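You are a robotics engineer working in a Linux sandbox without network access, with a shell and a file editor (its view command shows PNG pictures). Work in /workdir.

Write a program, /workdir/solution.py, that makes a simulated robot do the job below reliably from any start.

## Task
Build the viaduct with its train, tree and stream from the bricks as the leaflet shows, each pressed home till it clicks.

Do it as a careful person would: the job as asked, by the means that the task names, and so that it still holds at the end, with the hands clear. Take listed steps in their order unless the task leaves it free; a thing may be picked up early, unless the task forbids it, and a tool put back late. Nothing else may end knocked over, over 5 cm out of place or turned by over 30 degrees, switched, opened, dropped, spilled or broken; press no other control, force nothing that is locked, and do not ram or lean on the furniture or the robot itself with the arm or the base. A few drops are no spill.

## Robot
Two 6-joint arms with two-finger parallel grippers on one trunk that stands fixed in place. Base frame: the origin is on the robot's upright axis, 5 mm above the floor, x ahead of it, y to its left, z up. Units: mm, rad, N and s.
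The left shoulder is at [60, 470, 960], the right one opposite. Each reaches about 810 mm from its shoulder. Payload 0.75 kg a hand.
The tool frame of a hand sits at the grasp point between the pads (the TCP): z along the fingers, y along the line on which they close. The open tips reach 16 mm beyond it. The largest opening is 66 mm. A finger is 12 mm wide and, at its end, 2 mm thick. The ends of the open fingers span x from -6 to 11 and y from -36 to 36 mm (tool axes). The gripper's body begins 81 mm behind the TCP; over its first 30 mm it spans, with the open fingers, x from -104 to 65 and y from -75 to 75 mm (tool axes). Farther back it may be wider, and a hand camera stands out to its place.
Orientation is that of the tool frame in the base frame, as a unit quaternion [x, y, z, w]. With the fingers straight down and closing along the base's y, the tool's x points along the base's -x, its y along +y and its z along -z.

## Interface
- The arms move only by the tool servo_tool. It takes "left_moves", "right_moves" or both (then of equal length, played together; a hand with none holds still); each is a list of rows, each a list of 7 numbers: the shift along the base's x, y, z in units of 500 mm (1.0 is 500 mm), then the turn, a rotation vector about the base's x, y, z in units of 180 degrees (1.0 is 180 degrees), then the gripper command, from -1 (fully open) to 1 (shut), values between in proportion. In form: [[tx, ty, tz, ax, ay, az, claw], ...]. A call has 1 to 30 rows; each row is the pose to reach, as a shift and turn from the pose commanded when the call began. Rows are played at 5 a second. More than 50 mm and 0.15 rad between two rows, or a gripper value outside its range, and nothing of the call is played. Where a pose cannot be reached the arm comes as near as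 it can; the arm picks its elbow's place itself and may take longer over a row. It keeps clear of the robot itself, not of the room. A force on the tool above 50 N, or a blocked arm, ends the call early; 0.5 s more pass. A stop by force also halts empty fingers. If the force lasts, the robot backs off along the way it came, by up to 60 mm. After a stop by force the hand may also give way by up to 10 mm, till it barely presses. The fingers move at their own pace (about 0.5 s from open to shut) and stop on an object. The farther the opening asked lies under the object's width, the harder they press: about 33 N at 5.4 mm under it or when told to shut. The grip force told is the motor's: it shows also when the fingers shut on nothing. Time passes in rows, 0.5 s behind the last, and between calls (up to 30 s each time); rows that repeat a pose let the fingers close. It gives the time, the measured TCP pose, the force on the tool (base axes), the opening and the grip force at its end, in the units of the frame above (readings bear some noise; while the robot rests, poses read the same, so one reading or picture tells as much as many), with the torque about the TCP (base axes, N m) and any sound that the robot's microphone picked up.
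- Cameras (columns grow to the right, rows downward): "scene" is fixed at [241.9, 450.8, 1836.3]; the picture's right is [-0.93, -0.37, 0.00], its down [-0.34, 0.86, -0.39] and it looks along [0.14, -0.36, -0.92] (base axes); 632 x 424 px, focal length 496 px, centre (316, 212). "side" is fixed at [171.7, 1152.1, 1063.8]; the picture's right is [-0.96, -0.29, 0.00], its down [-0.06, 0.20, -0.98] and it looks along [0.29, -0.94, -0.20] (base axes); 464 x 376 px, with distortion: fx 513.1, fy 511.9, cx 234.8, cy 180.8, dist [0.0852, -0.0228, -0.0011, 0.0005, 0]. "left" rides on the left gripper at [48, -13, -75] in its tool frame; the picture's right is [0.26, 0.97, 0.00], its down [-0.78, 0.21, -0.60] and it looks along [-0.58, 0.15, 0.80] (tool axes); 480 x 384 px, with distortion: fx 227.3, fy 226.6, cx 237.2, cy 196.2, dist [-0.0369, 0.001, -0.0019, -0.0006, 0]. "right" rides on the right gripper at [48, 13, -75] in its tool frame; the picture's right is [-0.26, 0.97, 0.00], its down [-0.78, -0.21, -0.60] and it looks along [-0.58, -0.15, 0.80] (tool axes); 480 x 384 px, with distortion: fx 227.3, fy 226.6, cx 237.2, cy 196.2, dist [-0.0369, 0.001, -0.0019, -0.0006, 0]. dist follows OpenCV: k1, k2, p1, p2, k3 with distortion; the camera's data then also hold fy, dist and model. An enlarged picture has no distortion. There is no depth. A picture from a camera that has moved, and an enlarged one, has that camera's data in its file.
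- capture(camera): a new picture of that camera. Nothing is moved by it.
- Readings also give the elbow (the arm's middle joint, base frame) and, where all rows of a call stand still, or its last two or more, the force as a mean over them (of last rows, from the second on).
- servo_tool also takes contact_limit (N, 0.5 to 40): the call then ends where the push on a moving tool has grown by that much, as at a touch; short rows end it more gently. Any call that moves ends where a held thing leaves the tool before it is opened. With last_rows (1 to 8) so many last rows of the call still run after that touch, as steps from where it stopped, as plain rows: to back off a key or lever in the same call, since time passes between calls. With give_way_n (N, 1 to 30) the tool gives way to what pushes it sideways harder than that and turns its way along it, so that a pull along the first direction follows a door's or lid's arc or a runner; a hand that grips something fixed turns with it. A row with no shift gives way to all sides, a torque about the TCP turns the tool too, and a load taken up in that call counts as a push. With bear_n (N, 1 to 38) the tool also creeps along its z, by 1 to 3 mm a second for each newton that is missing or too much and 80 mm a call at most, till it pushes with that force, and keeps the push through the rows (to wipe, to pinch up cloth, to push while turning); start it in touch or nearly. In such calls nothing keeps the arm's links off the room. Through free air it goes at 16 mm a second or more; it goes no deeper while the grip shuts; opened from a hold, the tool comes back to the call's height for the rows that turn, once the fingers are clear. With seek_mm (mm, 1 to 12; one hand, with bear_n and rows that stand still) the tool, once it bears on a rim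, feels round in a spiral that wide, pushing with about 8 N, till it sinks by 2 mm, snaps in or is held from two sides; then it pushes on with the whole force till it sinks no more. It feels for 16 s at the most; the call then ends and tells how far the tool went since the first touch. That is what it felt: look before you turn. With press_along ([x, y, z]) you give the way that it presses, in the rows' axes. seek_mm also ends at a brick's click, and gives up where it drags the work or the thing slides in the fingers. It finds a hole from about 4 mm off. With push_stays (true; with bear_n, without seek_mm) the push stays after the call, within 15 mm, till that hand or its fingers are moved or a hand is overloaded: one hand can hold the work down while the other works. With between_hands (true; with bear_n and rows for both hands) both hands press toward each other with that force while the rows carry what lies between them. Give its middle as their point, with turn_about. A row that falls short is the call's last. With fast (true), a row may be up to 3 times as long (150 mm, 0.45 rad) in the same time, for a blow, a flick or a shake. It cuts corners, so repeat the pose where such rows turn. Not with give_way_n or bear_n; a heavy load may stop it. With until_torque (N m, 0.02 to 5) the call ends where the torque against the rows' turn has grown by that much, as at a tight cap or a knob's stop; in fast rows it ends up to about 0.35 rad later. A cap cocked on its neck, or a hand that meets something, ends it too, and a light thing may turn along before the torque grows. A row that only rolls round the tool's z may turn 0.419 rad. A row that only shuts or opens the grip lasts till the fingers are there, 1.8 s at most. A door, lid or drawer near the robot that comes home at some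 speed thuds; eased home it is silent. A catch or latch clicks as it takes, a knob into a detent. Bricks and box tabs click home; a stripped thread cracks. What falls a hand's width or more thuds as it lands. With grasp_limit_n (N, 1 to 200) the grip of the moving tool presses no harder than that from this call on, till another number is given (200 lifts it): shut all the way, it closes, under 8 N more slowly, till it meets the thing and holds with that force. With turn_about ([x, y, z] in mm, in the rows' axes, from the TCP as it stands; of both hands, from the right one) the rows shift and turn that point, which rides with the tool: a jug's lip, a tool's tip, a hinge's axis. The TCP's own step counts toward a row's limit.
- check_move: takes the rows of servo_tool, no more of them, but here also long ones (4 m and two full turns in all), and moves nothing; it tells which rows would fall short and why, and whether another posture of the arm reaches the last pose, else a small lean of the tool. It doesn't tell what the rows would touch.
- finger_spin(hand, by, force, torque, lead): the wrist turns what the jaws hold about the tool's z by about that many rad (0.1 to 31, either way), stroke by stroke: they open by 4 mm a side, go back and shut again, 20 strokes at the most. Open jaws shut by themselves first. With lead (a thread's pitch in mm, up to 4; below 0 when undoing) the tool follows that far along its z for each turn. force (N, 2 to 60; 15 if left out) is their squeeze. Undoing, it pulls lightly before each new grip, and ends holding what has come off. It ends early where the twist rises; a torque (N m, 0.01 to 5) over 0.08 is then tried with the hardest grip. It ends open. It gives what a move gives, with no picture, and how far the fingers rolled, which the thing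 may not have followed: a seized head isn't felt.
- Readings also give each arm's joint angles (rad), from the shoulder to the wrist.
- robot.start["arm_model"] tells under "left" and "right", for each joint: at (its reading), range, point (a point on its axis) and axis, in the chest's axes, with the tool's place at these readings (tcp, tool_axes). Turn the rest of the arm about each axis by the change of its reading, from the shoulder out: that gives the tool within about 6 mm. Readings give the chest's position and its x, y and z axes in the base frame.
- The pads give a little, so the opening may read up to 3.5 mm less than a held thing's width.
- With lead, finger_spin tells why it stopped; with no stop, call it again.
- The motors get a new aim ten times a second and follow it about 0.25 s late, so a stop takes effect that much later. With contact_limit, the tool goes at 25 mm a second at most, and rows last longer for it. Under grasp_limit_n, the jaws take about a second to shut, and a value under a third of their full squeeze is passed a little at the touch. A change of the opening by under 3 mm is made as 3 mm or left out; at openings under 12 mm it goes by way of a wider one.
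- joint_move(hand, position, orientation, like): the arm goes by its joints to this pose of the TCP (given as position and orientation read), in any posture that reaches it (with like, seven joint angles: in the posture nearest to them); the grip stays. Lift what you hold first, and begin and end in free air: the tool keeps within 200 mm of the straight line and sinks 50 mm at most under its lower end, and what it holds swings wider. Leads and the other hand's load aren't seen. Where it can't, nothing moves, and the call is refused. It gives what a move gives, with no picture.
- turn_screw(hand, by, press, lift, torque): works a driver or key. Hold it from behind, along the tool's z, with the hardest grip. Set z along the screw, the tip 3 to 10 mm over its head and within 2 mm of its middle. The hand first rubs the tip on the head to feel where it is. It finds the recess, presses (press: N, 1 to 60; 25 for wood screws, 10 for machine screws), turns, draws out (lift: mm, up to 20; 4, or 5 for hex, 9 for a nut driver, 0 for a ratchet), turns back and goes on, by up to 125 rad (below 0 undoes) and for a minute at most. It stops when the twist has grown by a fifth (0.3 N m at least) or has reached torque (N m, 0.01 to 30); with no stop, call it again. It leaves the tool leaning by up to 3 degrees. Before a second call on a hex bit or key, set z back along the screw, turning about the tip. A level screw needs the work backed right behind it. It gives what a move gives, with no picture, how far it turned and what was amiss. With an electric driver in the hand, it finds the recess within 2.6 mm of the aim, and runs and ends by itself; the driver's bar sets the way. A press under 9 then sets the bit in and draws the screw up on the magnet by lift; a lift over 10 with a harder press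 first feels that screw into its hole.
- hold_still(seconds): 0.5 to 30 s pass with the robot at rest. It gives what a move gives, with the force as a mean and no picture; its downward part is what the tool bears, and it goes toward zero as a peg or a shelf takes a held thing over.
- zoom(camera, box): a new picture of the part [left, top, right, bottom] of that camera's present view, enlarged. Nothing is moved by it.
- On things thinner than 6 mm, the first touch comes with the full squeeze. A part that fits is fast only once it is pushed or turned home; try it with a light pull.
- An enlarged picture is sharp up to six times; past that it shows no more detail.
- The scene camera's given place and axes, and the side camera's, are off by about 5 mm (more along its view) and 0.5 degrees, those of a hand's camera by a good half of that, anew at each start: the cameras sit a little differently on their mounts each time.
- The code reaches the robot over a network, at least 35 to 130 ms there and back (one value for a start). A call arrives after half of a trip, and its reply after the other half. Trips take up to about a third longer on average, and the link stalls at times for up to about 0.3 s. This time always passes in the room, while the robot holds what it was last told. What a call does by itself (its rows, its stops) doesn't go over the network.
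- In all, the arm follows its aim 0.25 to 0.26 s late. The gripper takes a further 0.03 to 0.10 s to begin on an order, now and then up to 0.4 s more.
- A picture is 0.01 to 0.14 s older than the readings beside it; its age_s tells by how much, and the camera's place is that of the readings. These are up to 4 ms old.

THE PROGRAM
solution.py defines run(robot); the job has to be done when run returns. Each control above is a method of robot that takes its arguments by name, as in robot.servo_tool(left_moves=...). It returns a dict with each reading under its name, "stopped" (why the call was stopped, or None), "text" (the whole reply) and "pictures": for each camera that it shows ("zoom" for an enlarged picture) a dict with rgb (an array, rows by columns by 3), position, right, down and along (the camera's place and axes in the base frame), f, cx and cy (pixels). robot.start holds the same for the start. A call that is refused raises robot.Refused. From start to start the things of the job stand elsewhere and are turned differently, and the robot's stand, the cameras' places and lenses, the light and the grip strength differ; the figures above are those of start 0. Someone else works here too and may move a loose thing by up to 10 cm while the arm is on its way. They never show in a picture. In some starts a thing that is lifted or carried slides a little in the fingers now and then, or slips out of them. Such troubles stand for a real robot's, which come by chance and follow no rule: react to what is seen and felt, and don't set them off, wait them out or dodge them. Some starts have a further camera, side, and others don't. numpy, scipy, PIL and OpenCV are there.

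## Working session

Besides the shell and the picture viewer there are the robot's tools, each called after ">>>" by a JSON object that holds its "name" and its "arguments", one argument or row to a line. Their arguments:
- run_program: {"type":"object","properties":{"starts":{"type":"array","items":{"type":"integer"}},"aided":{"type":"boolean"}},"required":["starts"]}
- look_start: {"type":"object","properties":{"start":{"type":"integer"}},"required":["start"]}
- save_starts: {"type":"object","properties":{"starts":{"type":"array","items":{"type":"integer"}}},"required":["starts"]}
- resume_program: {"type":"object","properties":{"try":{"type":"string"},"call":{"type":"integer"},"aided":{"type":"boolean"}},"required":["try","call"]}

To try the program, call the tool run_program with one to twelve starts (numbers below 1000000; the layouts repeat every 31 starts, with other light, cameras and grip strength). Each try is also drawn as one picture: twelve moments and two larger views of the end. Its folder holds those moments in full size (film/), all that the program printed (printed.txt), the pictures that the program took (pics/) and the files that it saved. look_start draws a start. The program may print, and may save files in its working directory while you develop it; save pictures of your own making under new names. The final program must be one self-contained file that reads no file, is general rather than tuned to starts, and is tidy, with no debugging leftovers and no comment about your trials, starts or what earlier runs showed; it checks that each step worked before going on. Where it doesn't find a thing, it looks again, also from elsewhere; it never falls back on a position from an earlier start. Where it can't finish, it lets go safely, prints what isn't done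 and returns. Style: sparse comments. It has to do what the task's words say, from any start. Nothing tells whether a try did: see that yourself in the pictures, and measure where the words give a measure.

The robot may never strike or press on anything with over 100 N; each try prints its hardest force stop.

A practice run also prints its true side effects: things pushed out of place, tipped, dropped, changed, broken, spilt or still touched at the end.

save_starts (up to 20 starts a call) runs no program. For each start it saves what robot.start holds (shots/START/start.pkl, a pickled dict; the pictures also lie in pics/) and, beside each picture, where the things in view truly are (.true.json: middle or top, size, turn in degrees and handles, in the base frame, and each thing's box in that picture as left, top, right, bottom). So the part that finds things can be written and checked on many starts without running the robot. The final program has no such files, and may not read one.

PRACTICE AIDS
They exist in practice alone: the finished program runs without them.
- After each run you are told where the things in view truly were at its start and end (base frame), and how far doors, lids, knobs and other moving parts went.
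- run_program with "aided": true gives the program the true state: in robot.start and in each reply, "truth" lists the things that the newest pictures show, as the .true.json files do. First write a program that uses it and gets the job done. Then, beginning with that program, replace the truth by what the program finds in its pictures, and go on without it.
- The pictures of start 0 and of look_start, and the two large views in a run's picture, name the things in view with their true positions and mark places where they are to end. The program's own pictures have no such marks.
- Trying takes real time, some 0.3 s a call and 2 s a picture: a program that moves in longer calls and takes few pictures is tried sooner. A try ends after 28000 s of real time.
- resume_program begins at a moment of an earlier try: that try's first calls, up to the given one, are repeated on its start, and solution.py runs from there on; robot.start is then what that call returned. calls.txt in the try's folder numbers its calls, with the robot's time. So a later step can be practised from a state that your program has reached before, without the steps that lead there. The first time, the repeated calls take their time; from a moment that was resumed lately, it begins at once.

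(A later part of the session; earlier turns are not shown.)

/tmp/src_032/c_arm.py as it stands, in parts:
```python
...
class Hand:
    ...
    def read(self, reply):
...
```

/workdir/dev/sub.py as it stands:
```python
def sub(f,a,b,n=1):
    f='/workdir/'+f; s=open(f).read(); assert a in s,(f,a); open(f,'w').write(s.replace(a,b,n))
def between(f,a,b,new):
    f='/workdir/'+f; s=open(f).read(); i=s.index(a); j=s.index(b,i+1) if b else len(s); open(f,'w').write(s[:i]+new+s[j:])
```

View /workdir/pics/m.png

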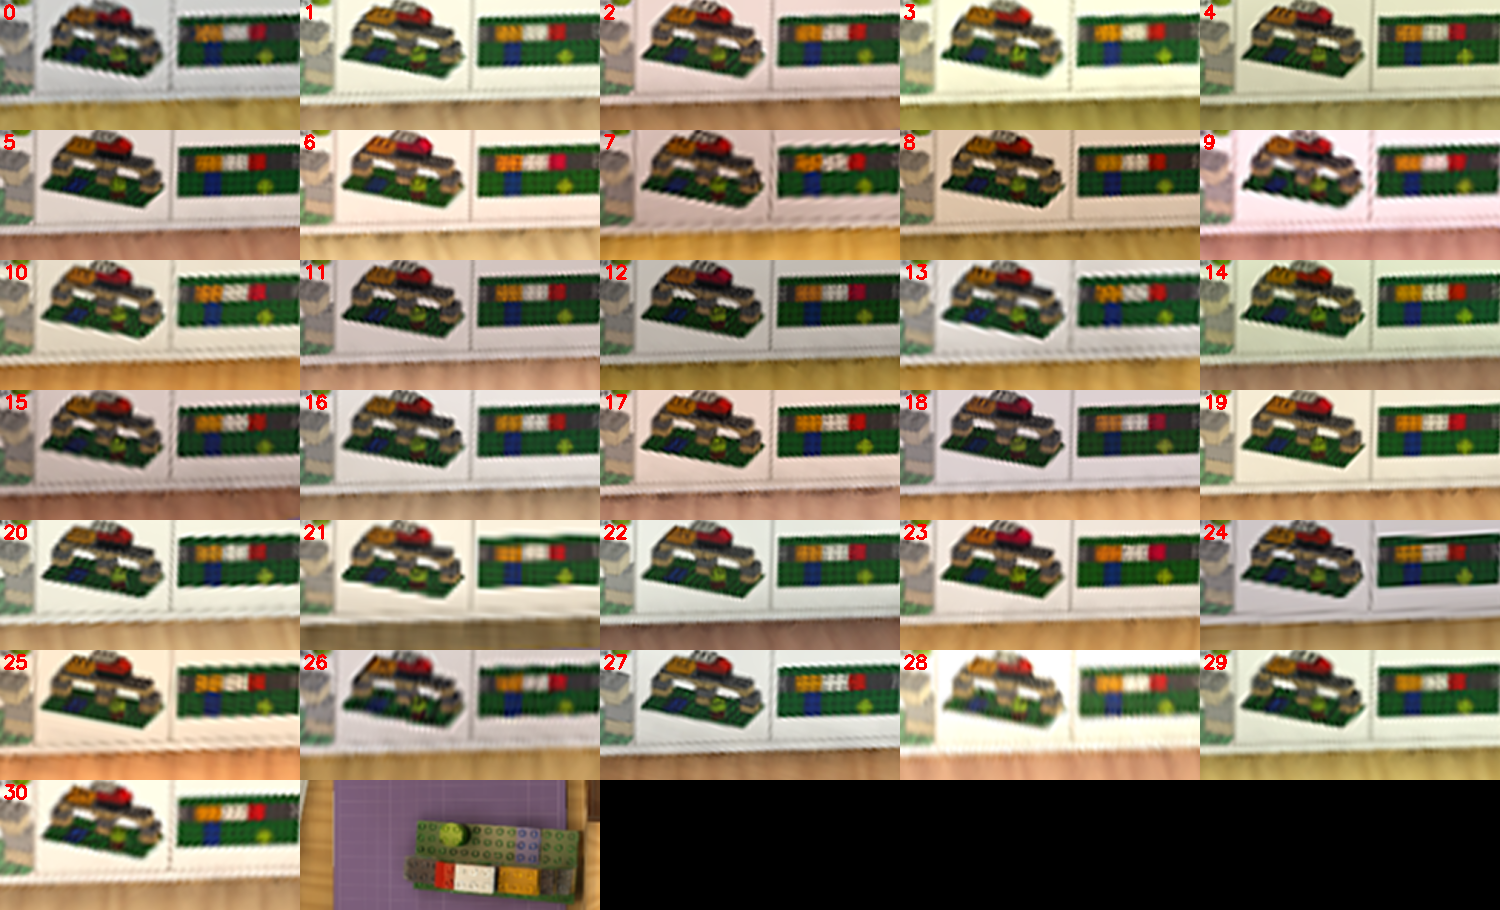

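```bash
cd /workdir && cat src/*.py > solution.py && python3 -m py_compile solution.py && grep -n "open(\|pickle\|truth\|print(" solution.py; grep -n "#" solution.py | grep -v -- "-----" | cut -c1-140; tail -22 solution.py; cp solution.py /tmp/final_034.py
```

```text
1642:                print(f"While {what}: {trouble}. Looking again.")
1930:        print(f"Not finished: {trouble}. Still to add: {', '.join(entry[0] for entry in builder.site.to_do)}.")
1935:        print(f"{builder.unclicked()} of the pieces in the model did not click home.")
39:# The leaflet's steps. Each piece: its middle in studs from the base plate's front left corner,
40:# the height of its underside above the plate, and its quarter turns.
76:# A picture with too little in it can also end in a fit that has no solution.
279:        # A stud's foot makes a second ring, nearer to the point under the camera.
488:    # Unknown errors: offsets and gains of the joints, the arm's seat, the tool, and a rest that changes with posture.
1028:        # Glare may change a piece's colour, so what stands out strongly counts whatever its colour.
1806:            # A piece that may have sunk or slipped onto its studs is left there, or it would take the model up with it.
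1860:        # Depth is hard to see, so a pose in line with the studs beneath is preferred wherever it fits at all.
    """Whether a move is made by the scene camera alone, with an outcome that has to be looked at."""
    return move.purpose == "shove" or isinstance(move.piece, Fallen)


def misses(offset, joints):
    """How far a piece with this offset from its place is beside its studs, and above them at most and on average."""
    moved = carry(offset, joints) - joints
    return norm(moved[:, :2]).max(), moved[:, 2].max(), moved[:, 2].mean()


def run(robot):
    builder = Builder(robot)
    try:
        builder.prepare()
        builder.build()
    except Trouble as trouble:
        print(f"Not finished: {trouble}. Still to add: {', '.join(entry[0] for entry in builder.site.to_do)}.")
    for _ in range(3):
        with suppress(*MISHAPS):
            builder.clear_hands()
    if builder.unclicked() > 0:
        print(f"{builder.unclicked()} of the pieces in the model did not click home.")
```

>>> {"name": "run_program", "arguments": {
  "starts": [147,148,149,150,151,152,153,154,155,156,157,158]
}}

```text
start 147: the program ran to its end; ended at 584 s after 488 calls; force stops 0; side effects: none; picture: runs/034_start147/film.png
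truly, at the start (base frame, mm): green base plate middle [371.0, 91.0, 746.0], turned 91.0 degrees; beige two-by-two brick middle [456.0, 260.0, 752.0], turned 66.0 degrees; beige two-by-two brick middle [330.0, -232.0, 752.0], turned 91.0 degrees; beige two-by-two brick middle [557.0, -43.0, 752.0], turned 62.0 degrees; grey two-by-two brick middle [538.0, 173.0, 752.0], turned 155.0 degrees; grey two-by-two brick middle [581.0, -184.0, 752.0], turned 25.0 degrees; grey two-by-two brick middle [607.0, 118.0, 752.0], turned -79.0 degrees; beige two-by-six arch brick middle [385.0, -164.0, 752.0], turned -89.0 degrees; beige two-by-six arch brick middle [322.0, -102.0, 752.0], turned -91.0 degrees; dark grey two-by-four building plate middle [536.0, 384.0, 746.0], turned -168.0 degrees; dark grey two-by-four building plate middle [336.0, 378.0, 746.0], turned 77.0 degrees; dark grey two-by-four building plate middle [512.0, 310.0, 746.0], turned -92.0 degrees; black two-by-four brick middle [480.0, -96.0, 752.0], turned -168.0 degrees; yellow two-by-three brick middle [333.0, 238.0, 752.0], turned -14.0 degrees; red two-by-two brick middle [484.0, -210.0, 752.0], turned -37.0 degrees; red two-by-two sloped brick middle [591.0, 308.0, 752.0], turned -160.0 degrees
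truly, at the end (base frame, mm): green base plate middle [353.0, 90.0, 746.0], turned 86.0 degrees; beige two-by-two brick middle [377.0, 184.0, 759.0], turned 86.0 degrees; beige two-by-two brick middle [369.0, 88.0, 759.0], turned -4.0 degrees; beige two-by-two brick middle [362.0, -7.0, 759.0], turned 86.0 degrees; grey two-by-two brick middle [377.0, 184.0, 778.0], turned 176.0 degrees; grey two-by-two brick middle [362.0, -7.0, 778.0], turned -4.0 degrees; grey two-by-two brick middle [369.0, 88.0, 778.0], turned -94.0 degrees; beige two-by-six arch brick middle [366.0, 40.0, 797.0], turned -94.0 degrees; beige two-by-six arch brick middle [373.0, 136.0, 797.0], turned -94.0 degrees; dark grey two-by-four building plate middle [369.0, 88.0, 810.0], turned 86.0 degrees; dark grey two-by-four building plate middle [364.0, 25.0, 810.0], turned 86.0 degrees; dark grey two-by-four building plate middle [374.0, 152.0, 810.0], turned 86.0 degrees; black two-by-four brick middle [368.0, 72.0, 823.0], turned -95.0 degrees; yellow two-by-three brick middle [374.0, 144.0, 823.0], turned -94.0 degrees; red two-by-two brick middle [369.0, 88.0, 842.0], turned 85.0 degrees; red two-by-two sloped brick middle [367.0, 56.0, 842.0], turned -94.0 degrees

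start 148: the program ran to its end; ended at 673 s after 514 calls; force stops 0; side effects: none; picture: runs/034_start148/film.png
truly, at the start (base frame, mm): green base plate middle [418.0, 10.0, 742.0], turned 80.0 degrees; beige two-by-two brick middle [473.0, 153.0, 748.0], turned -68.0 degrees; beige two-by-two brick middle [514.0, -272.0, 748.0], turned 168.0 degrees; beige two-by-two brick middle [438.0, -312.0, 748.0], turned -166.0 degrees; grey two-by-two brick middle [538.0, 109.0, 748.0], turned 41.0 degrees; grey two-by-two brick middle [564.0, -346.0, 748.0], turned 75.0 degrees; grey two-by-two brick middle [590.0, -108.0, 748.0], turned 49.0 degrees; beige two-by-six arch brick middle [404.0, -166.0, 748.0], turned -102.0 degrees; beige two-by-six arch brick middle [332.0, -170.0, 748.0], turned -102.0 degrees; dark grey two-by-four building plate middle [680.0, 248.0, 742.0], turned 26.0 degrees; dark grey two-by-four building plate middle [445.0, 243.0, 742.0], turned -9.0 degrees; dark grey two-by-four building plate middle [623.0, 181.0, 742.0], turned -13.0 degrees; black two-by-four brick middle [557.0, -226.0, 748.0], turned -23.0 degrees; yellow two-by-three brick middle [516.0, 232.0, 748.0], turned -76.0 degrees; red two-by-two brick middle [380.0, -254.0, 748.0], turned -96.0 degrees; red two-by-two sloped brick middle [417.0, 322.0, 748.0], turned -156.0 degrees
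truly, at the end (base frame, mm): green base plate middle [424.0, 14.0, 742.0], turned 80.0 degrees; beige two-by-two brick middle [456.0, 106.0, 755.0], turned -10.0 degrees; beige two-by-two brick middle [424.0, -83.0, 755.0], turned -10.0 degrees; beige two-by-two brick middle [440.0, 12.0, 755.0], turned 170.0 degrees; grey two-by-two brick middle [456.0, 106.0, 774.0], turned 80.0 degrees; grey two-by-two brick middle [440.0, 12.0, 774.0], turned 80.0 degrees; grey two-by-two brick middle [424.0, -83.0, 774.0], turned 80.0 degrees; beige two-by-six arch brick middle [432.0, -36.0, 793.0], turned -100.0 degrees; beige two-by-six arch brick middle [448.0, 59.0, 793.0], turned 80.0 degrees; dark grey two-by-four building plate middle [429.0, -51.0, 806.0], turned 80.0 degrees; dark grey two-by-four building plate middle [451.0, 75.0, 806.0], turned -100.0 degrees; dark grey two-by-four building plate middle [440.0, 12.0, 806.0], turned -100.0 degrees; black two-by-four brick middle [437.0, -4.0, 819.0], turned 80.0 degrees; yellow two-by-three brick middle [449.0, 67.0, 819.0], turned -100.0 degrees; red two-by-two brick middle [440.0, 12.0, 838.0], turned 170.0 degrees; red two-by-two sloped brick middle [434.0, -20.0, 838.0], turned -99.0 degrees

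start 149: the program ran to its end; ended at 723 s after 694 calls; force stops 0; side effects: viaduct is still touched; picture: runs/034_start149/film.png
truly, at the start (base frame, mm): green base plate middle [346.0, 220.0, 752.0], turned 102.0 degrees; beige two-by-two brick middle [287.0, 537.0, 758.0], turned 158.0 degrees; beige two-by-two brick middle [512.0, -38.0, 758.0], turned 166.0 degrees; beige two-by-two brick middle [523.0, 103.0, 758.0], turned -180.0 degrees; grey two-by-two brick middle [526.0, 185.0, 758.0], turned -87.0 degrees; grey two-by-two brick middle [583.0, 134.0, 758.0], turned 75.0 degrees; grey two-by-two brick middle [435.0, 231.0, 758.0], turned -142.0 degrees; beige two-by-six arch brick middle [407.0, -29.0, 758.0], turned -78.0 degrees; beige two-by-six arch brick middle [328.0, -87.0, 758.0], turned -77.0 degrees; dark grey two-by-four building plate middle [371.0, 485.0, 752.0], turned -38.0 degrees; dark grey two-by-four building plate middle [519.0, 491.0, 752.0], turned -7.0 degrees; dark grey two-by-four building plate middle [485.0, 419.0, 752.0], turned 28.0 degrees; black two-by-four brick middle [584.0, -19.0, 758.0], turned -62.0 degrees; yellow two-by-three brick middle [501.0, 563.0, 758.0], turned 22.0 degrees; red two-by-two brick middle [349.0, 59.0, 758.0], turned -134.0 degrees; red two-by-two sloped brick middle [442.0, 485.0, 758.0], turned 124.0 degrees
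truly, at the end (base frame, mm): green base plate middle [5.0, 243.0, 982.0], turned -180.0 degrees; beige two-by-two brick middle [101.0, 225.0, 975.0], turned 0.0 degrees; beige two-by-two brick middle [-91.0, 224.0, 973.0], turned -88.0 degrees; beige two-by-two brick middle [5.0, 225.0, 974.0], turned -180.0 degrees; grey two-by-two brick middle [5.0, 208.0, 983.0], turned 0.0 degrees; grey two-by-two brick middle [-91.0, 207.0, 981.0], turned 0.0 degrees; grey two-by-two brick middle [101.0, 208.0, 984.0], turned 0.0 degrees; beige two-by-six arch brick middle [53.0, 191.0, 992.0], turned -180.0 degrees; beige two-by-six arch brick middle [-43.0, 190.0, 991.0], turned -180.0 degrees; dark grey two-by-four building plate middle [5.0, 179.0, 998.0], turned -180.0 degrees; dark grey two-by-four building plate middle [-59.0, 179.0, 997.0], turned 0.0 degrees; dark grey two-by-four building plate middle [69.0, 180.0, 999.0], turned 0.0 degrees; black two-by-four brick middle [-11.0, 168.0, 1003.0], turned 0.0 degrees; yellow two-by-three brick middle [61.0, 168.0, 1004.0], turned 0.0 degrees; red two-by-two brick middle [5.0, 151.0, 1012.0], turned -180.0 degrees; red two-by-two sloped brick middle [-27.0, 151.0, 1012.0], turned -180.0 degrees
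While pressing the blue plate home: no studs where the base plate should be. Looking again.
While pressing the blue plate home: the base plate is not in sight. Looking again.
While pressing the blue plate home: the base plate is not in sight. Looking again.
While pressing the blue plate home: the base plate is not in sight. Looking again.
While pressing the blue plate home: the base plate is not in sight. Looking again.
While pressing the blue plate home: the base plate is not in sight. Looking again.
While pressing the blue plate home: the base plate is not in sight. Looking again.
While pressing the blue plate home: the base plate is not in sight. Looking again.
While pressing the blue plate home: the base plate is not in sight. Looking again.
While pressing the blue plate home: the base plate is not in sight. Looking again.
While pressing the blue plate home: the base plate is not in sight. Looking again.
While pressing the blue plate home: the base plate is not in sight. Looking again.
While pressing the blue plate home: the base plate is not in sight. Looking again.
While pressing the blue plate home: the base plate is not in sight. Looking again.
While pressing the blue plate home: the base plate is not in sight. Looking again.
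While pressing the blue plate home: the base plate is not in sight. Looking again.
Not finished: pressing the blue plate home failed. Still to add: brown round brick, lime round brick.
1 of the pieces in the model did not click home.

start 150: the program ran to its end; ended at 821 s after 612 calls; force stops 0; side effects: none; picture: runs/034_start150/film.png
truly, at the start (base frame, mm): green base plate middle [390.0, 129.0, 756.0], turned 96.0 degrees; beige two-by-two brick middle [525.0, 304.0, 763.0], turned -102.0 degrees; beige two-by-two brick middle [646.0, -66.0, 763.0], turned 90.0 degrees; beige two-by-two brick middle [638.0, -175.0, 763.0], turned -150.0 degrees; grey two-by-two brick middle [599.0, 300.0, 763.0], turned -80.0 degrees; grey two-by-two brick middle [598.0, 0.0, 763.0], turned -115.0 degrees; grey two-by-two brick middle [619.0, 82.0, 763.0], turned -162.0 degrees; beige two-by-six arch brick middle [427.0, -124.0, 763.0], turned -84.0 degrees; beige two-by-six arch brick middle [349.0, -86.0, 763.0], turned -118.0 degrees; dark grey two-by-four building plate middle [407.0, 434.0, 756.0], turned 137.0 degrees; dark grey two-by-four building plate middle [497.0, 414.0, 756.0], turned -86.0 degrees; dark grey two-by-four building plate middle [583.0, 373.0, 756.0], turned -13.0 degrees; black two-by-four brick middle [502.0, -66.0, 763.0], turned 61.0 degrees; yellow two-by-three brick middle [313.0, 392.0, 763.0], turned 177.0 degrees; red two-by-two brick middle [487.0, 26.0, 763.0], turned -133.0 degrees; red two-by-two sloped brick middle [552.0, 457.0, 763.0], turned 145.0 degrees
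truly, at the end (base frame, mm): green base plate middle [378.0, 157.0, 756.0], turned 101.0 degrees; beige two-by-two brick middle [375.0, 255.0, 769.0], turned -79.0 degrees; beige two-by-two brick middle [413.0, 66.0, 769.0], turned -169.0 degrees; beige two-by-two brick middle [394.0, 161.0, 769.0], turned -169.0 degrees; grey two-by-two brick middle [375.0, 255.0, 788.0], turned -169.0 degrees; grey two-by-two brick middle [413.0, 66.0, 788.0], turned -79.0 degrees; grey two-by-two brick middle [394.0, 161.0, 788.0], turned 11.0 degrees; beige two-by-six arch brick middle [403.0, 114.0, 807.0], turned -79.0 degrees; beige two-by-six arch brick middle [385.0, 208.0, 807.0], turned 101.0 degrees; dark grey two-by-four building plate middle [394.0, 161.0, 820.0], turned -79.0 degrees; dark grey two-by-four building plate middle [381.0, 223.0, 820.0], turned 101.0 degrees; dark grey two-by-four building plate middle [406.0, 98.0, 820.0], turned -79.0 degrees; black two-by-four brick middle [397.0, 145.0, 833.0], turned 101.0 degrees; yellow two-by-three brick middle [383.0, 215.0, 833.0], turned 101.0 degrees; red two-by-two brick middle [394.0, 161.0, 852.0], turned -79.0 degrees; red two-by-two sloped brick middle [400.0, 129.0, 852.0], turned -78.0 degrees
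While setting the red slope in place: the model has moved. Looking again.
While setting the blue plate in place: the model has moved. Looking again.

start 151: the program ran to its end; ended at 740 s after 557 calls; force stops 0; side effects: none; picture: runs/034_start151/film.png
truly, at the start (base frame, mm): green base plate middle [392.0, 99.0, 748.0], turned 79.0 degrees; beige two-by-two brick middle [440.0, 326.0, 755.0], turned 72.0 degrees; beige two-by-two brick middle [507.0, -260.0, 755.0], turned 68.0 degrees; beige two-by-two brick middle [561.0, -202.0, 755.0], turned 123.0 degrees; grey two-by-two brick middle [488.0, -1.0, 755.0], turned -82.0 degrees; grey two-by-two brick middle [415.0, -70.0, 755.0], turned 37.0 degrees; grey two-by-two brick middle [491.0, 92.0, 755.0], turned 45.0 degrees; beige two-by-six arch brick middle [354.0, -153.0, 755.0], turned -101.0 degrees; beige two-by-six arch brick middle [304.0, -80.0, 755.0], turned -103.0 degrees; dark grey two-by-four building plate middle [365.0, 322.0, 748.0], turned 82.0 degrees; dark grey two-by-four building plate middle [659.0, 352.0, 748.0], turned 82.0 degrees; dark grey two-by-four building plate middle [565.0, 355.0, 748.0], turned 92.0 degrees; black two-by-four brick middle [487.0, -143.0, 755.0], turned -58.0 degrees; yellow two-by-three brick middle [430.0, 414.0, 755.0], turned 48.0 degrees; red two-by-two brick middle [394.0, -227.0, 755.0], turned -152.0 degrees; red two-by-two sloped brick middle [488.0, 229.0, 755.0], turned 11.0 degrees
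truly, at the end (base frame, mm): green base plate middle [380.0, 114.0, 748.0], turned 81.0 degrees; beige two-by-two brick middle [411.0, 206.0, 761.0], turned 171.0 degrees; beige two-by-two brick middle [396.0, 111.0, 761.0], turned 171.0 degrees; beige two-by-two brick middle [380.0, 16.0, 761.0], turned -99.0 degrees; grey two-by-two brick middle [380.0, 16.0, 780.0], turned -9.0 degrees; grey two-by-two brick middle [396.0, 111.0, 780.0], turned 81.0 degrees; grey two-by-two brick middle [411.0, 206.0, 780.0], turned -99.0 degrees; beige two-by-six arch brick middle [388.0, 64.0, 800.0], turned 81.0 degrees; beige two-by-six arch brick middle [403.0, 159.0, 800.0], turned 81.0 degrees; dark grey two-by-four building plate middle [406.0, 174.0, 812.0], turned 81.0 degrees; dark grey two-by-four building plate middle [385.0, 48.0, 812.0], turned -99.0 degrees; dark grey two-by-four building plate middle [396.0, 111.0, 812.0], turned -99.0 degrees; black two-by-four brick middle [393.0, 95.0, 825.0], turned -99.0 degrees; yellow two-by-three brick middle [404.0, 167.0, 825.0], turned -99.0 degrees; red two-by-two brick middle [395.0, 111.0, 844.0], turned -99.0 degrees; red two-by-two sloped brick middle [390.0, 80.0, 844.0], turned -99.0 degrees

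start 152: the program ran to its end; ended at 880 s after 673 calls; force stops 0; side effects: none; picture: runs/034_start152/film.png
truly, at the start (base frame, mm): green base plate middle [360.0, 62.0, 739.0], turned 86.0 degrees; beige two-by-two brick middle [578.0, 336.0, 746.0], turned 144.0 degrees; beige two-by-two brick middle [562.0, -81.0, 746.0], turned 76.0 degrees; beige two-by-two brick middle [433.0, -250.0, 746.0], turned -168.0 degrees; grey two-by-two brick middle [456.0, 71.0, 746.0], turned 171.0 degrees; grey two-by-two brick middle [473.0, -68.0, 746.0], turned 158.0 degrees; grey two-by-two brick middle [592.0, 137.0, 746.0], turned -3.0 degrees; beige two-by-six arch brick middle [351.0, -193.0, 746.0], turned -94.0 degrees; beige two-by-six arch brick middle [266.0, -176.0, 746.0], turned 72.0 degrees; dark grey two-by-four building plate middle [581.0, 210.0, 739.0], turned 34.0 degrees; dark grey two-by-four building plate middle [378.0, 343.0, 739.0], turned 53.0 degrees; dark grey two-by-four building plate middle [478.0, 214.0, 739.0], turned -60.0 degrees; black two-by-four brick middle [512.0, -234.0, 746.0], turned -59.0 degrees; yellow two-by-three brick middle [303.0, 345.0, 746.0], turned -100.0 degrees; red two-by-two brick middle [534.0, -161.0, 746.0], turned -159.0 degrees; red two-by-two sloped brick middle [461.0, 313.0, 746.0], turned -146.0 degrees
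truly, at the end (base frame, mm): green base plate middle [355.0, 83.0, 739.0], turned 85.0 degrees; beige two-by-two brick middle [378.0, 178.0, 752.0], turned 175.0 degrees; beige two-by-two brick middle [363.0, -14.0, 752.0], turned 85.0 degrees; beige two-by-two brick middle [371.0, 82.0, 752.0], turned 175.0 degrees; grey two-by-two brick middle [378.0, 178.0, 771.0], turned 175.0 degrees; grey two-by-two brick middle [363.0, -14.0, 771.0], turned 175.0 degrees; grey two-by-two brick middle [371.0, 82.0, 771.0], turned -95.0 degrees; beige two-by-six arch brick middle [374.0, 130.0, 791.0], turned 85.0 degrees; beige two-by-six arch brick middle [367.0, 34.0, 791.0], turned -95.0 degrees; dark grey two-by-four building plate middle [365.0, 18.0, 803.0], turned -94.0 degrees; dark grey two-by-four building plate middle [371.0, 82.0, 803.0], turned -95.0 degrees; dark grey two-by-four building plate middle [376.0, 146.0, 803.0], turned 85.0 degrees; black two-by-four brick middle [369.0, 66.0, 816.0], turned 85.0 degrees; yellow two-by-three brick middle [375.0, 138.0, 816.0], turned -95.0 degrees; red two-by-two brick middle [371.0, 82.0, 835.0], turned -95.0 degrees; red two-by-two sloped brick middle [368.0, 50.0, 835.0], turned -94.0 degrees
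1 of the pieces in the model did not click home.

start 153: the program ran to its end; ended at 749 s after 591 calls; force stops 0; side effects: none; picture: runs/034_start153/film.png
truly, at the start (base frame, mm): green base plate middle [387.0, 40.0, 758.0], turned 77.0 degrees; beige two-by-two brick middle [516.0, 244.0, 764.0], turned -158.0 degrees; beige two-by-two brick middle [351.0, -194.0, 764.0], turned -130.0 degrees; beige two-by-two brick middle [334.0, 152.0, 764.0], turned -105.0 degrees; grey two-by-two brick middle [615.0, 69.0, 764.0], turned -95.0 degrees; grey two-by-two brick middle [360.0, -124.0, 764.0], turned 73.0 degrees; grey two-by-two brick middle [643.0, 132.0, 764.0], turned 40.0 degrees; beige two-by-six arch brick middle [582.0, -145.0, 764.0], turned -116.0 degrees; beige two-by-six arch brick middle [292.0, -135.0, 764.0], turned -105.0 degrees; dark grey two-by-four building plate middle [382.0, 249.0, 758.0], turned -161.0 degrees; dark grey two-by-four building plate middle [511.0, 329.0, 758.0], turned 106.0 degrees; dark grey two-by-four building plate middle [595.0, 257.0, 758.0], turned 160.0 degrees; black two-by-four brick middle [470.0, -188.0, 764.0], turned 79.0 degrees; yellow two-by-three brick middle [465.0, 176.0, 764.0], turned -10.0 degrees; red two-by-two brick middle [507.0, -291.0, 764.0], turned 163.0 degrees; red two-by-two sloped brick middle [640.0, 312.0, 764.0], turned 16.0 degrees
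truly, at the end (base frame, mm): green base plate middle [367.0, 49.0, 758.0], turned 77.0 degrees; beige two-by-two brick middle [403.0, 139.0, 771.0], turned 77.0 degrees; beige two-by-two brick middle [361.0, -48.0, 771.0], turned 167.0 degrees; beige two-by-two brick middle [382.0, 45.0, 771.0], turned -103.0 degrees; grey two-by-two brick middle [361.0, -48.0, 790.0], turned -103.0 degrees; grey two-by-two brick middle [382.0, 45.0, 790.0], turned -13.0 degrees; grey two-by-two brick middle [403.0, 139.0, 790.0], turned -13.0 degrees; beige two-by-six arch brick middle [371.0, -2.0, 809.0], turned -103.0 degrees; beige two-by-six arch brick middle [393.0, 92.0, 809.0], turned -103.0 degrees; dark grey two-by-four building plate middle [396.0, 108.0, 822.0], turned 77.0 degrees; dark grey two-by-four building plate middle [382.0, 45.0, 822.0], turned -103.0 degrees; dark grey two-by-four building plate middle [368.0, -17.0, 822.0], turned 77.0 degrees; black two-by-four brick middle [379.0, 30.0, 835.0], turned 77.0 degrees; yellow two-by-three brick middle [394.0, 100.0, 835.0], turned 77.0 degrees; red two-by-two brick middle [382.0, 45.0, 854.0], turned 167.0 degrees; red two-by-two sloped brick middle [375.0, 14.0, 854.0], turned -103.0 degrees
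While setting the red brick in place: something is in the way. Looking again.

start 154: the program ran to its end; ended at 809 s after 669 calls; force stops 0; side effects: none; picture: runs/034_start154/film.png
truly, at the start (base frame, mm): green base plate middle [365.0, 285.0, 745.0], turned 106.0 degrees; beige two-by-two brick middle [388.0, 502.0, 752.0], turned 107.0 degrees; beige two-by-two brick middle [603.0, 212.0, 752.0], turned 114.0 degrees; beige two-by-two brick middle [471.0, 36.0, 752.0], turned -101.0 degrees; grey two-by-two brick middle [518.0, 315.0, 752.0], turned -93.0 degrees; grey two-by-two brick middle [292.0, 231.0, 752.0], turned -164.0 degrees; grey two-by-two brick middle [587.0, 328.0, 752.0], turned 159.0 degrees; beige two-by-six arch brick middle [622.0, 105.0, 752.0], turned 94.0 degrees; beige two-by-six arch brick middle [391.0, -22.0, 752.0], turned 24.0 degrees; dark grey two-by-four building plate middle [308.0, 552.0, 745.0], turned 129.0 degrees; dark grey two-by-four building plate middle [272.0, 453.0, 745.0], turned -58.0 degrees; dark grey two-by-four building plate middle [478.0, 534.0, 745.0], turned -48.0 degrees; black two-by-four brick middle [532.0, 78.0, 752.0], turned -83.0 degrees; yellow two-by-three brick middle [249.0, 553.0, 752.0], turned -72.0 degrees; red two-by-two brick middle [538.0, -4.0, 752.0], turned -109.0 degrees; red two-by-two sloped brick middle [391.0, 616.0, 752.0], turned -25.0 degrees
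truly, at the end (base frame, mm): green base plate middle [345.0, 301.0, 745.0], turned 106.0 degrees; beige two-by-two brick middle [357.0, 204.0, 758.0], turned 106.0 degrees; beige two-by-two brick middle [303.0, 389.0, 758.0], turned -74.0 degrees; beige two-by-two brick middle [330.0, 296.0, 758.0], turned 17.0 degrees; grey two-by-two brick middle [330.0, 296.0, 777.0], turned 107.0 degrees; grey two-by-two brick middle [357.0, 204.0, 777.0], turned 106.0 degrees; grey two-by-two brick middle [303.0, 388.0, 777.0], turned 16.0 degrees; beige two-by-six arch brick middle [317.0, 343.0, 797.0], turned -73.0 degrees; beige two-by-six arch brick middle [344.0, 250.0, 797.0], turned -74.0 degrees; dark grey two-by-four building plate middle [330.0, 297.0, 809.0], turned -74.0 degrees; dark grey two-by-four building plate middle [312.0, 358.0, 809.0], turned 107.0 degrees; dark grey two-by-four building plate middle [348.0, 235.0, 809.0], turned -74.0 degrees; black two-by-four brick middle [326.0, 312.0, 822.0], turned -73.0 degrees; yellow two-by-three brick middle [346.0, 243.0, 822.0], turned -74.0 degrees; red two-by-two brick middle [330.0, 297.0, 841.0], turned 17.0 degrees; red two-by-two sloped brick middle [321.0, 327.0, 841.0], turned 106.0 degrees
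1 of the pieces in the model did not click home.

start 155: the program ran to its end; ended at 738 s after 577 calls; force stops 0; side effects: none; picture: runs/034_start155/film.png
truly, at the start (base frame, mm): green base plate middle [434.0, 136.0, 743.0], turned 77.0 degrees; beige two-by-two brick middle [597.0, 312.0, 749.0], turned 100.0 degrees; beige two-by-two brick middle [429.0, -200.0, 749.0], turned 90.0 degrees; beige two-by-two brick middle [476.0, -87.0, 749.0], turned 86.0 degrees; grey two-by-two brick middle [569.0, 158.0, 749.0], turned 171.0 degrees; grey two-by-two brick middle [355.0, -3.0, 749.0], turned 140.0 degrees; grey two-by-two brick middle [585.0, 231.0, 749.0], turned -155.0 degrees; beige two-by-six arch brick middle [388.0, -116.0, 749.0], turned -102.0 degrees; beige two-by-six arch brick middle [318.0, -115.0, 749.0], turned 96.0 degrees; dark grey two-by-four building plate middle [600.0, 404.0, 743.0], turned 177.0 degrees; dark grey two-by-four building plate middle [702.0, 321.0, 743.0], turned 169.0 degrees; dark grey two-by-four building plate middle [696.0, 257.0, 743.0], turned -16.0 degrees; black two-by-four brick middle [586.0, -183.0, 749.0], turned 53.0 degrees; yellow two-by-three brick middle [458.0, 427.0, 749.0], turned -101.0 degrees; red two-by-two brick middle [471.0, -149.0, 749.0], turned -41.0 degrees; red two-by-two sloped brick middle [696.0, 374.0, 749.0], turned -112.0 degrees
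truly, at the end (base frame, mm): green base plate middle [420.0, 141.0, 743.0], turned 77.0 degrees; beige two-by-two brick middle [457.0, 232.0, 756.0], turned -13.0 degrees; beige two-by-two brick middle [435.0, 138.0, 756.0], turned 77.0 degrees; beige two-by-two brick middle [414.0, 44.0, 756.0], turned 77.0 degrees; grey two-by-two brick middle [414.0, 44.0, 775.0], turned 167.0 degrees; grey two-by-two brick middle [457.0, 232.0, 775.0], turned 167.0 degrees; grey two-by-two brick middle [436.0, 138.0, 775.0], turned -103.0 degrees; beige two-by-six arch brick middle [425.0, 91.0, 794.0], turned -103.0 degrees; beige two-by-six arch brick middle [446.0, 185.0, 794.0], turned 77.0 degrees; dark grey two-by-four building plate middle [450.0, 200.0, 807.0], turned 77.0 degrees; dark grey two-by-four building plate middle [421.0, 75.0, 807.0], turned 77.0 degrees; dark grey two-by-four building plate middle [436.0, 138.0, 807.0], turned -103.0 degrees; black two-by-four brick middle [432.0, 122.0, 820.0], turned 77.0 degrees; yellow two-by-three brick middle [448.0, 192.0, 820.0], turned -103.0 degrees; red two-by-two brick middle [436.0, 138.0, 839.0], turned -13.0 degrees; red two-by-two sloped brick middle [429.0, 107.0, 839.0], turned -103.0 degrees

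start 156: the program ran to its end; ended at 755 s after 542 calls; force stops 0; side effects: none; picture: runs/034_start156/film.png
truly, at the start (base frame, mm): green base plate middle [414.0, 139.0, 740.0], turned 96.0 degrees; beige two-by-two brick middle [625.0, 237.0, 747.0], turned -116.0 degrees; beige two-by-two brick middle [409.0, -155.0, 747.0], turned -166.0 degrees; beige two-by-two brick middle [402.0, -215.0, 747.0], turned -167.0 degrees; grey two-by-two brick middle [565.0, 208.0, 747.0], turned 88.0 degrees; grey two-by-two brick middle [590.0, -204.0, 747.0], turned -141.0 degrees; grey two-by-two brick middle [547.0, -35.0, 747.0], turned 19.0 degrees; beige two-by-six arch brick middle [323.0, -47.0, 747.0], turned -69.0 degrees; beige two-by-six arch brick middle [286.0, -192.0, 747.0], turned 76.0 degrees; dark grey two-by-four building plate middle [505.0, 354.0, 740.0], turned 86.0 degrees; dark grey two-by-four building plate middle [442.0, 360.0, 740.0], turned -100.0 degrees; dark grey two-by-four building plate middle [559.0, 283.0, 740.0], turned -98.0 degrees; black two-by-four brick middle [606.0, -100.0, 747.0], turned -18.0 degrees; yellow two-by-three brick middle [365.0, 318.0, 747.0], turned 83.0 degrees; red two-by-two brick middle [466.0, -219.0, 747.0], turned -148.0 degrees; red two-by-two sloped brick middle [568.0, 361.0, 747.0], turned 87.0 degrees
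truly, at the end (base frame, mm): green base plate middle [405.0, 147.0, 740.0], turned 95.0 degrees; beige two-by-two brick middle [412.0, 244.0, 753.0], turned -175.0 degrees; beige two-by-two brick middle [421.0, 148.0, 753.0], turned 5.0 degrees; beige two-by-two brick middle [430.0, 53.0, 753.0], turned 95.0 degrees; grey two-by-two brick middle [412.0, 244.0, 772.0], turned 5.0 degrees; grey two-by-two brick middle [430.0, 53.0, 773.0], turned -85.0 degrees; grey two-by-two brick middle [421.0, 148.0, 773.0], turned 95.0 degrees; beige two-by-six arch brick middle [417.0, 196.0, 792.0], turned -85.0 degrees; beige two-by-six arch brick middle [426.0, 100.0, 792.0], turned -85.0 degrees; dark grey two-by-four building plate middle [427.0, 84.0, 805.0], turned -85.0 degrees; dark grey two-by-four building plate middle [415.0, 212.0, 805.0], turned -85.0 degrees; dark grey two-by-four building plate middle [421.0, 148.0, 805.0], turned 95.0 degrees; black two-by-four brick middle [422.0, 132.0, 817.0], turned -85.0 degrees; yellow two-by-three brick middle [416.0, 204.0, 817.0], turned 95.0 degrees; red two-by-two brick middle [421.0, 148.0, 837.0], turned -85.0 degrees; red two-by-two sloped brick middle [424.0, 116.0, 837.0], turned -85.0 degrees

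start 157: the program ran to its end; ended at 627 s after 500 calls; force stops 0; side effects: none; picture: runs/034_start157/film.png
truly, at the start (base frame, mm): green base plate middle [403.0, 223.0, 751.0], turned 87.0 degrees; beige two-by-two brick middle [515.0, 430.0, 757.0], turned 22.0 degrees; beige two-by-two brick middle [597.0, -97.0, 757.0], turned -46.0 degrees; beige two-by-two brick middle [403.0, -10.0, 757.0], turned 75.0 degrees; grey two-by-two brick middle [610.0, 130.0, 757.0], turned 160.0 degrees; grey two-by-two brick middle [322.0, 266.0, 757.0], turned 13.0 degrees; grey two-by-two brick middle [570.0, 215.0, 757.0], turned 108.0 degrees; beige two-by-six arch brick middle [514.0, -78.0, 757.0], turned -179.0 degrees; beige two-by-six arch brick middle [343.0, 33.0, 757.0], turned -94.0 degrees; dark grey two-by-four building plate middle [627.0, 478.0, 751.0], turned 111.0 degrees; dark grey two-by-four building plate middle [437.0, 503.0, 751.0], turned -97.0 degrees; dark grey two-by-four building plate middle [588.0, 370.0, 751.0], turned 157.0 degrees; black two-by-four brick middle [552.0, 5.0, 757.0], turned -94.0 degrees; yellow two-by-three brick middle [367.0, 546.0, 757.0], turned -36.0 degrees; red two-by-two brick middle [608.0, 13.0, 757.0], turned 141.0 degrees; red two-by-two sloped brick middle [368.0, 490.0, 757.0], turned 2.0 degrees
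truly, at the end (base frame, mm): green base plate middle [395.0, 237.0, 751.0], turned 88.0 degrees; beige two-by-two brick middle [377.0, 142.0, 763.0], turned -92.0 degrees; beige two-by-two brick middle [382.0, 333.0, 763.0], turned 178.0 degrees; beige two-by-two brick middle [379.0, 237.0, 763.0], turned 178.0 degrees; grey two-by-two brick middle [382.0, 333.0, 783.0], turned -92.0 degrees; grey two-by-two brick middle [377.0, 142.0, 783.0], turned -91.0 degrees; grey two-by-two brick middle [379.0, 238.0, 783.0], turned 178.0 degrees; beige two-by-six arch brick middle [380.0, 286.0, 802.0], turned -92.0 degrees; beige two-by-six arch brick middle [378.0, 190.0, 802.0], turned -91.0 degrees; dark grey two-by-four building plate middle [381.0, 302.0, 815.0], turned 88.0 degrees; dark grey two-by-four building plate middle [377.0, 174.0, 815.0], turned -92.0 degrees; dark grey two-by-four building plate middle [379.0, 238.0, 815.0], turned 88.0 degrees; black two-by-four brick middle [379.0, 254.0, 827.0], turned 88.0 degrees; yellow two-by-three brick middle [378.0, 182.0, 828.0], turned -92.0 degrees; red two-by-two brick middle [379.0, 238.0, 847.0], turned -92.0 degrees; red two-by-two sloped brick middle [380.0, 270.0, 847.0], turned 88.0 degrees

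start 158: the program ran to its end; ended at 785 s after 549 calls; force stops 0; side effects: none; picture: runs/034_start158/film.png
truly, at the start (base frame, mm): green base plate middle [369.0, 164.0, 750.0], turned -90.0 degrees; beige two-by-two brick middle [483.0, 264.0, 756.0], turned 83.0 degrees; beige two-by-two brick middle [318.0, 3.0, 756.0], turned -42.0 degrees; beige two-by-two brick middle [559.0, -224.0, 756.0], turned 138.0 degrees; grey two-by-two brick middle [503.0, -7.0, 756.0], turned -98.0 degrees; grey two-by-two brick middle [281.0, -201.0, 756.0], turned -154.0 degrees; grey two-by-two brick middle [569.0, 83.0, 756.0], turned -121.0 degrees; beige two-by-six arch brick middle [566.0, -156.0, 756.0], turned 160.0 degrees; beige two-by-six arch brick middle [324.0, -111.0, 756.0], turned 74.0 degrees; dark grey two-by-four building plate middle [497.0, 340.0, 750.0], turned 84.0 degrees; dark grey two-by-four building plate middle [434.0, 349.0, 750.0], turned -102.0 degrees; dark grey two-by-four building plate middle [544.0, 246.0, 750.0], turned -126.0 degrees; black two-by-four brick middle [437.0, -31.0, 756.0], turned -81.0 degrees; yellow two-by-three brick middle [359.0, 345.0, 756.0], turned 157.0 degrees; red two-by-two brick middle [359.0, -251.0, 756.0], turned 58.0 degrees; red two-by-two sloped brick middle [623.0, 321.0, 756.0], turned 77.0 degrees
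truly, at the end (base frame, mm): green base plate middle [356.0, 175.0, 750.0], turned -88.0 degrees; beige two-by-two brick middle [343.0, 78.0, 763.0], turned 2.0 degrees; beige two-by-two brick middle [340.0, 174.0, 763.0], turned -179.0 degrees; beige two-by-two brick middle [338.0, 270.0, 763.0], turned -88.0 degrees; grey two-by-two brick middle [340.0, 174.0, 782.0], turned 1.0 degrees; grey two-by-two brick middle [338.0, 270.0, 782.0], turned -179.0 degrees; grey two-by-two brick middle [343.0, 78.0, 782.0], turned -88.0 degrees; beige two-by-six arch brick middle [339.0, 222.0, 801.0], turned -88.0 degrees; beige two-by-six arch brick middle [342.0, 126.0, 801.0], turned -89.0 degrees; dark grey two-by-four building plate middle [342.0, 110.0, 814.0], turned 91.0 degrees; dark grey two-by-four building plate middle [339.0, 238.0, 814.0], turned 92.0 degrees; dark grey two-by-four building plate middle [340.0, 174.0, 814.0], turned 92.0 degrees; black two-by-four brick middle [340.0, 190.0, 827.0], turned 92.0 degrees; yellow two-by-three brick middle [342.0, 118.0, 827.0], turned -88.0 degrees; red two-by-two brick middle [340.0, 174.0, 846.0], turned 2.0 degrees; red two-by-two sloped brick middle [340.0, 206.0, 846.0], turned 92.0 degrees
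```

```bash
cd /workdir; ls runs/034_start149; ls runs/034_start149/pics | grep -v json | awk -F_ '{print $1}' | tr '\n' ' ' | cut -c1-100; ls runs/034_start149/pics | head -4; awk '{printf "%s:%s ", $1, substr($4,1,2)}' runs/034_start149/calls.txt | cut -c2850-3600; echo; cat runs/034_start149/pics/$(ls runs/034_start149/pics | grep json | sed -n 100p) | head -c 600
```

```text
calls.txt
film
film.png
pics
printed.txt
solution.py
000 000 000 000 006 007 008 009 010 011 012 013 014 015 016 019 020 021 025 026 027 030 037 039 041 
000_left.json
000_left.png
000_right.json
000_right.png
:se 424:zo 425:se 426:zo 427:se 428:se 429:se 430:se 431:zo 432:se 433:zo 434:se 435:zo 436:se 437:zo 438:se 439:zo 440:se 441:zo 442:se 443:se 444:zo 445:se 446:se 447:se 448:se 449:se 450:zo 451:se 452:zo 453:se 454:se 455:se 456:se 457:zo 458:se 459:zo 460:se 461:zo 462:se 463:zo 464:se 465:zo 466:se 467:zo 468:se 469:se 470:zo 471:se 472:se 473:se 474:se 475:se 476:zo 477:se 478:zo 479:se 480:se 481:se 482:se 483:zo 484:se 485:zo 486:se 487:zo 488:se 489:zo 490:se 491:zo 492:se 493:se 494:se 495:zo 496:se 497:zo 498:se 499:se 500:se 501:se 502:se 503:zo 504:se 505:zo 506:se 507:zo 508:se 509:zo 510:se 511:zo 512:se 513:zo 514:se 515:zo 516:se 517:zo 518:se 519:zo 520:se 521:zo 522:se 523:se 524:se 525:se 526:zo 527:se 528:jo 529:se 530:c

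{"position": [334.0, 204.0, 890.7], "right": [-0.9021, -0.4291, -0.0461], "down": [-0.3321, 0.6221, 0.709], "along": [-0.2755, 0.6549, -0.7037], "f": 325.6, "cx": 234.9, "cy": 295.0, "age_s": 0.037}
```

View /workdir/runs/034_start149/film.png

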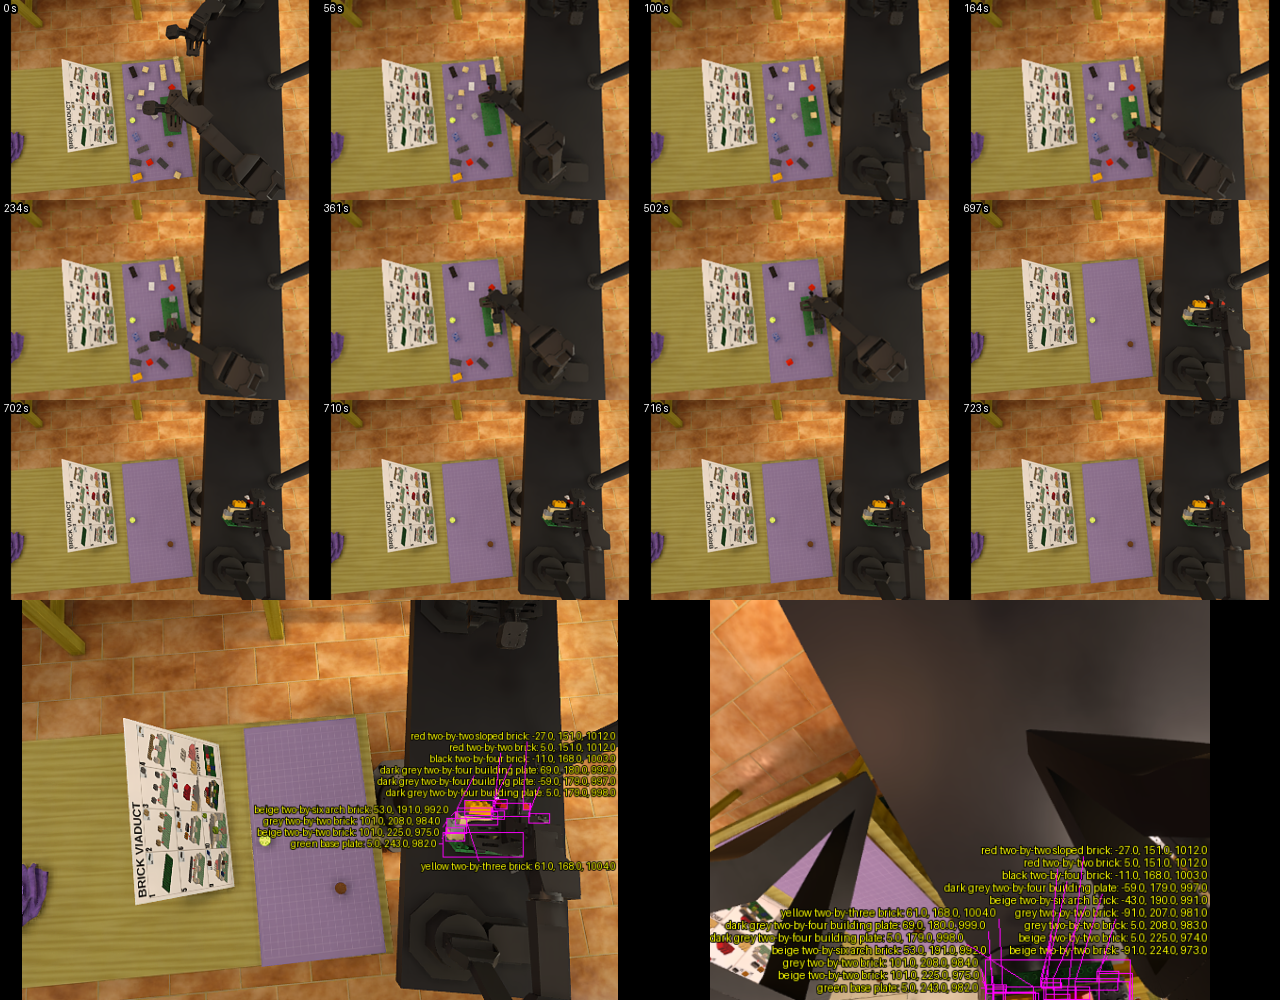

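```bash
cd /workdir && cat > dev/pv.py <<'E'
# pv.py width RUN k.. [RUN k..] : montage of a run's own pictures -> pics/m.png
import sys,glob,cv2,numpy as np
w=int(sys.argv[1]); ims=[]
for a in sys.argv[2:]:
    if 'start' in a: fs={int(f.split('/')[-1].split('_')[0]):f for f in glob.glob(f'/workdir/runs/{a}/pics/*.png')}; continue
    k=min(k for k in fs if k>=int(a)); im=cv2.resize(cv2.imread(fs[k]),(w,w*4//5),interpolation=cv2.INTER_AREA); cv2.putText(im,str(k),(4,20),0,.7,(0,255,255),2); ims.append(im)
n=min(len(ims),1500//w); ims+=[ims[0]*0]*(-len(ims)%n)
cv2.imwrite('/workdir/pics/m.png',np.vstack([np.hstack(ims[k:k+n]) for k in range(0,len(ims),n)]))
E
python3 dev/pv.py 500 034_start149 505 517 519 521 526; sed -n '519,530p' runs/034_start149/calls.txt
```

```text
519 677.0 s zoom
520 678.8 s servo_tool
521 678.9 s zoom
522 680.5 s servo_tool
523 681.7 s servo_tool
524 687.4 s servo_tool
525 688.6 s servo_tool
526 688.8 s zoom
527 690.0 s servo_tool
528 690.9 s joint_move
529 694.6 s servo_tool
530 694.7 s capture
```

View /workdir/pics/m.png

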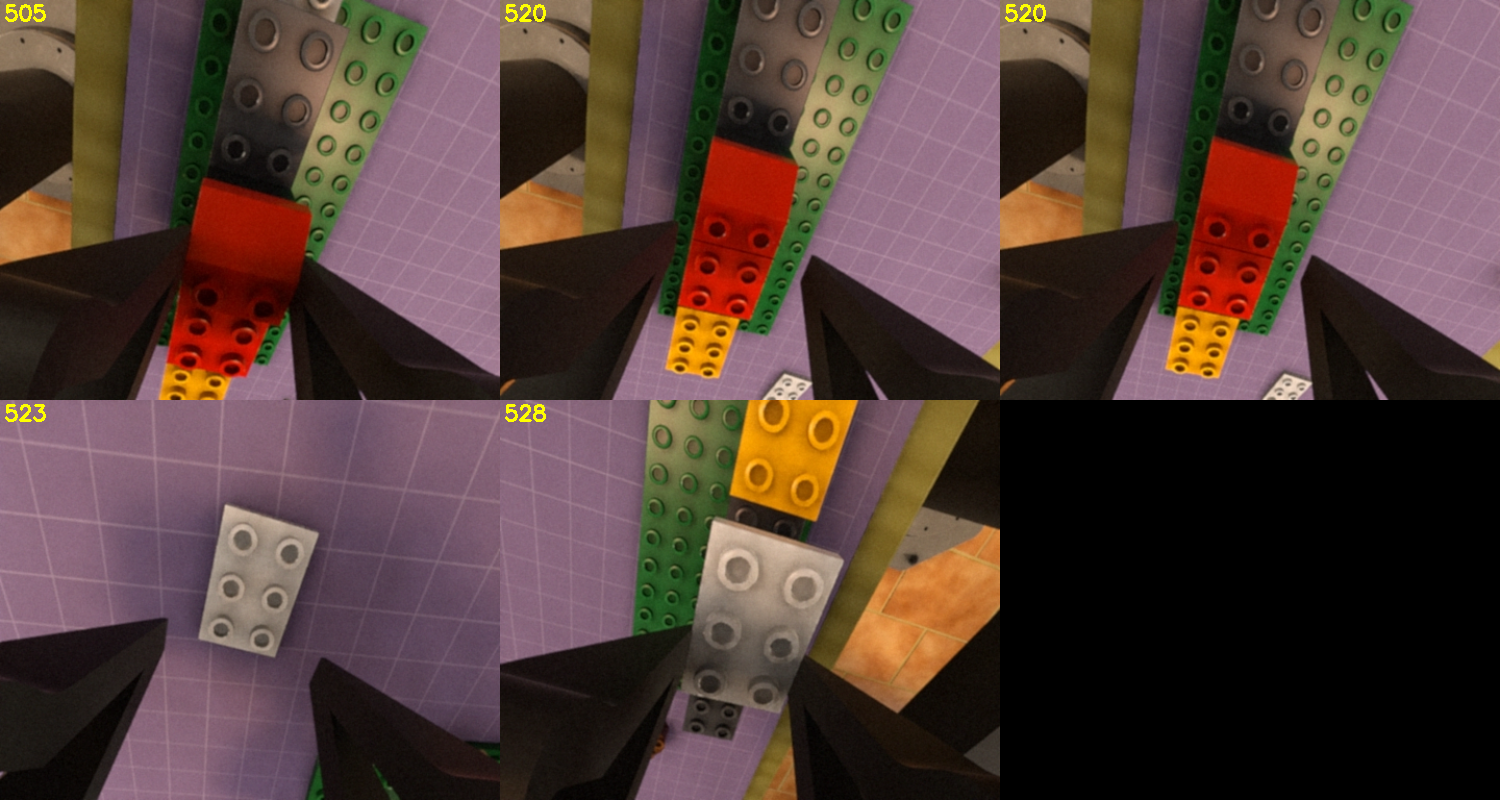

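```bash
cd /workdir && python3 - <<'E'
exec(open('/workdir/dev/sub.py').read())
sub('dev/pv.py',"for f in glob.glob(f'/workdir/runs/{a}/pics/*.png')}; continue","for f in glob.glob(f'/workdir/runs/{a}/pics/*.png')}; fs=dict(zip([int(l.split()[0]) for l in open(f'/workdir/runs/{a}/calls.txt') if l.split()[-1] in('zoom','capture')],[fs[k] for k in sorted(fs) if k])); continue")
E
python3 dev/pv.py 500 034_start149 503 507 515 519 521 526
```

```text
(no output)
```

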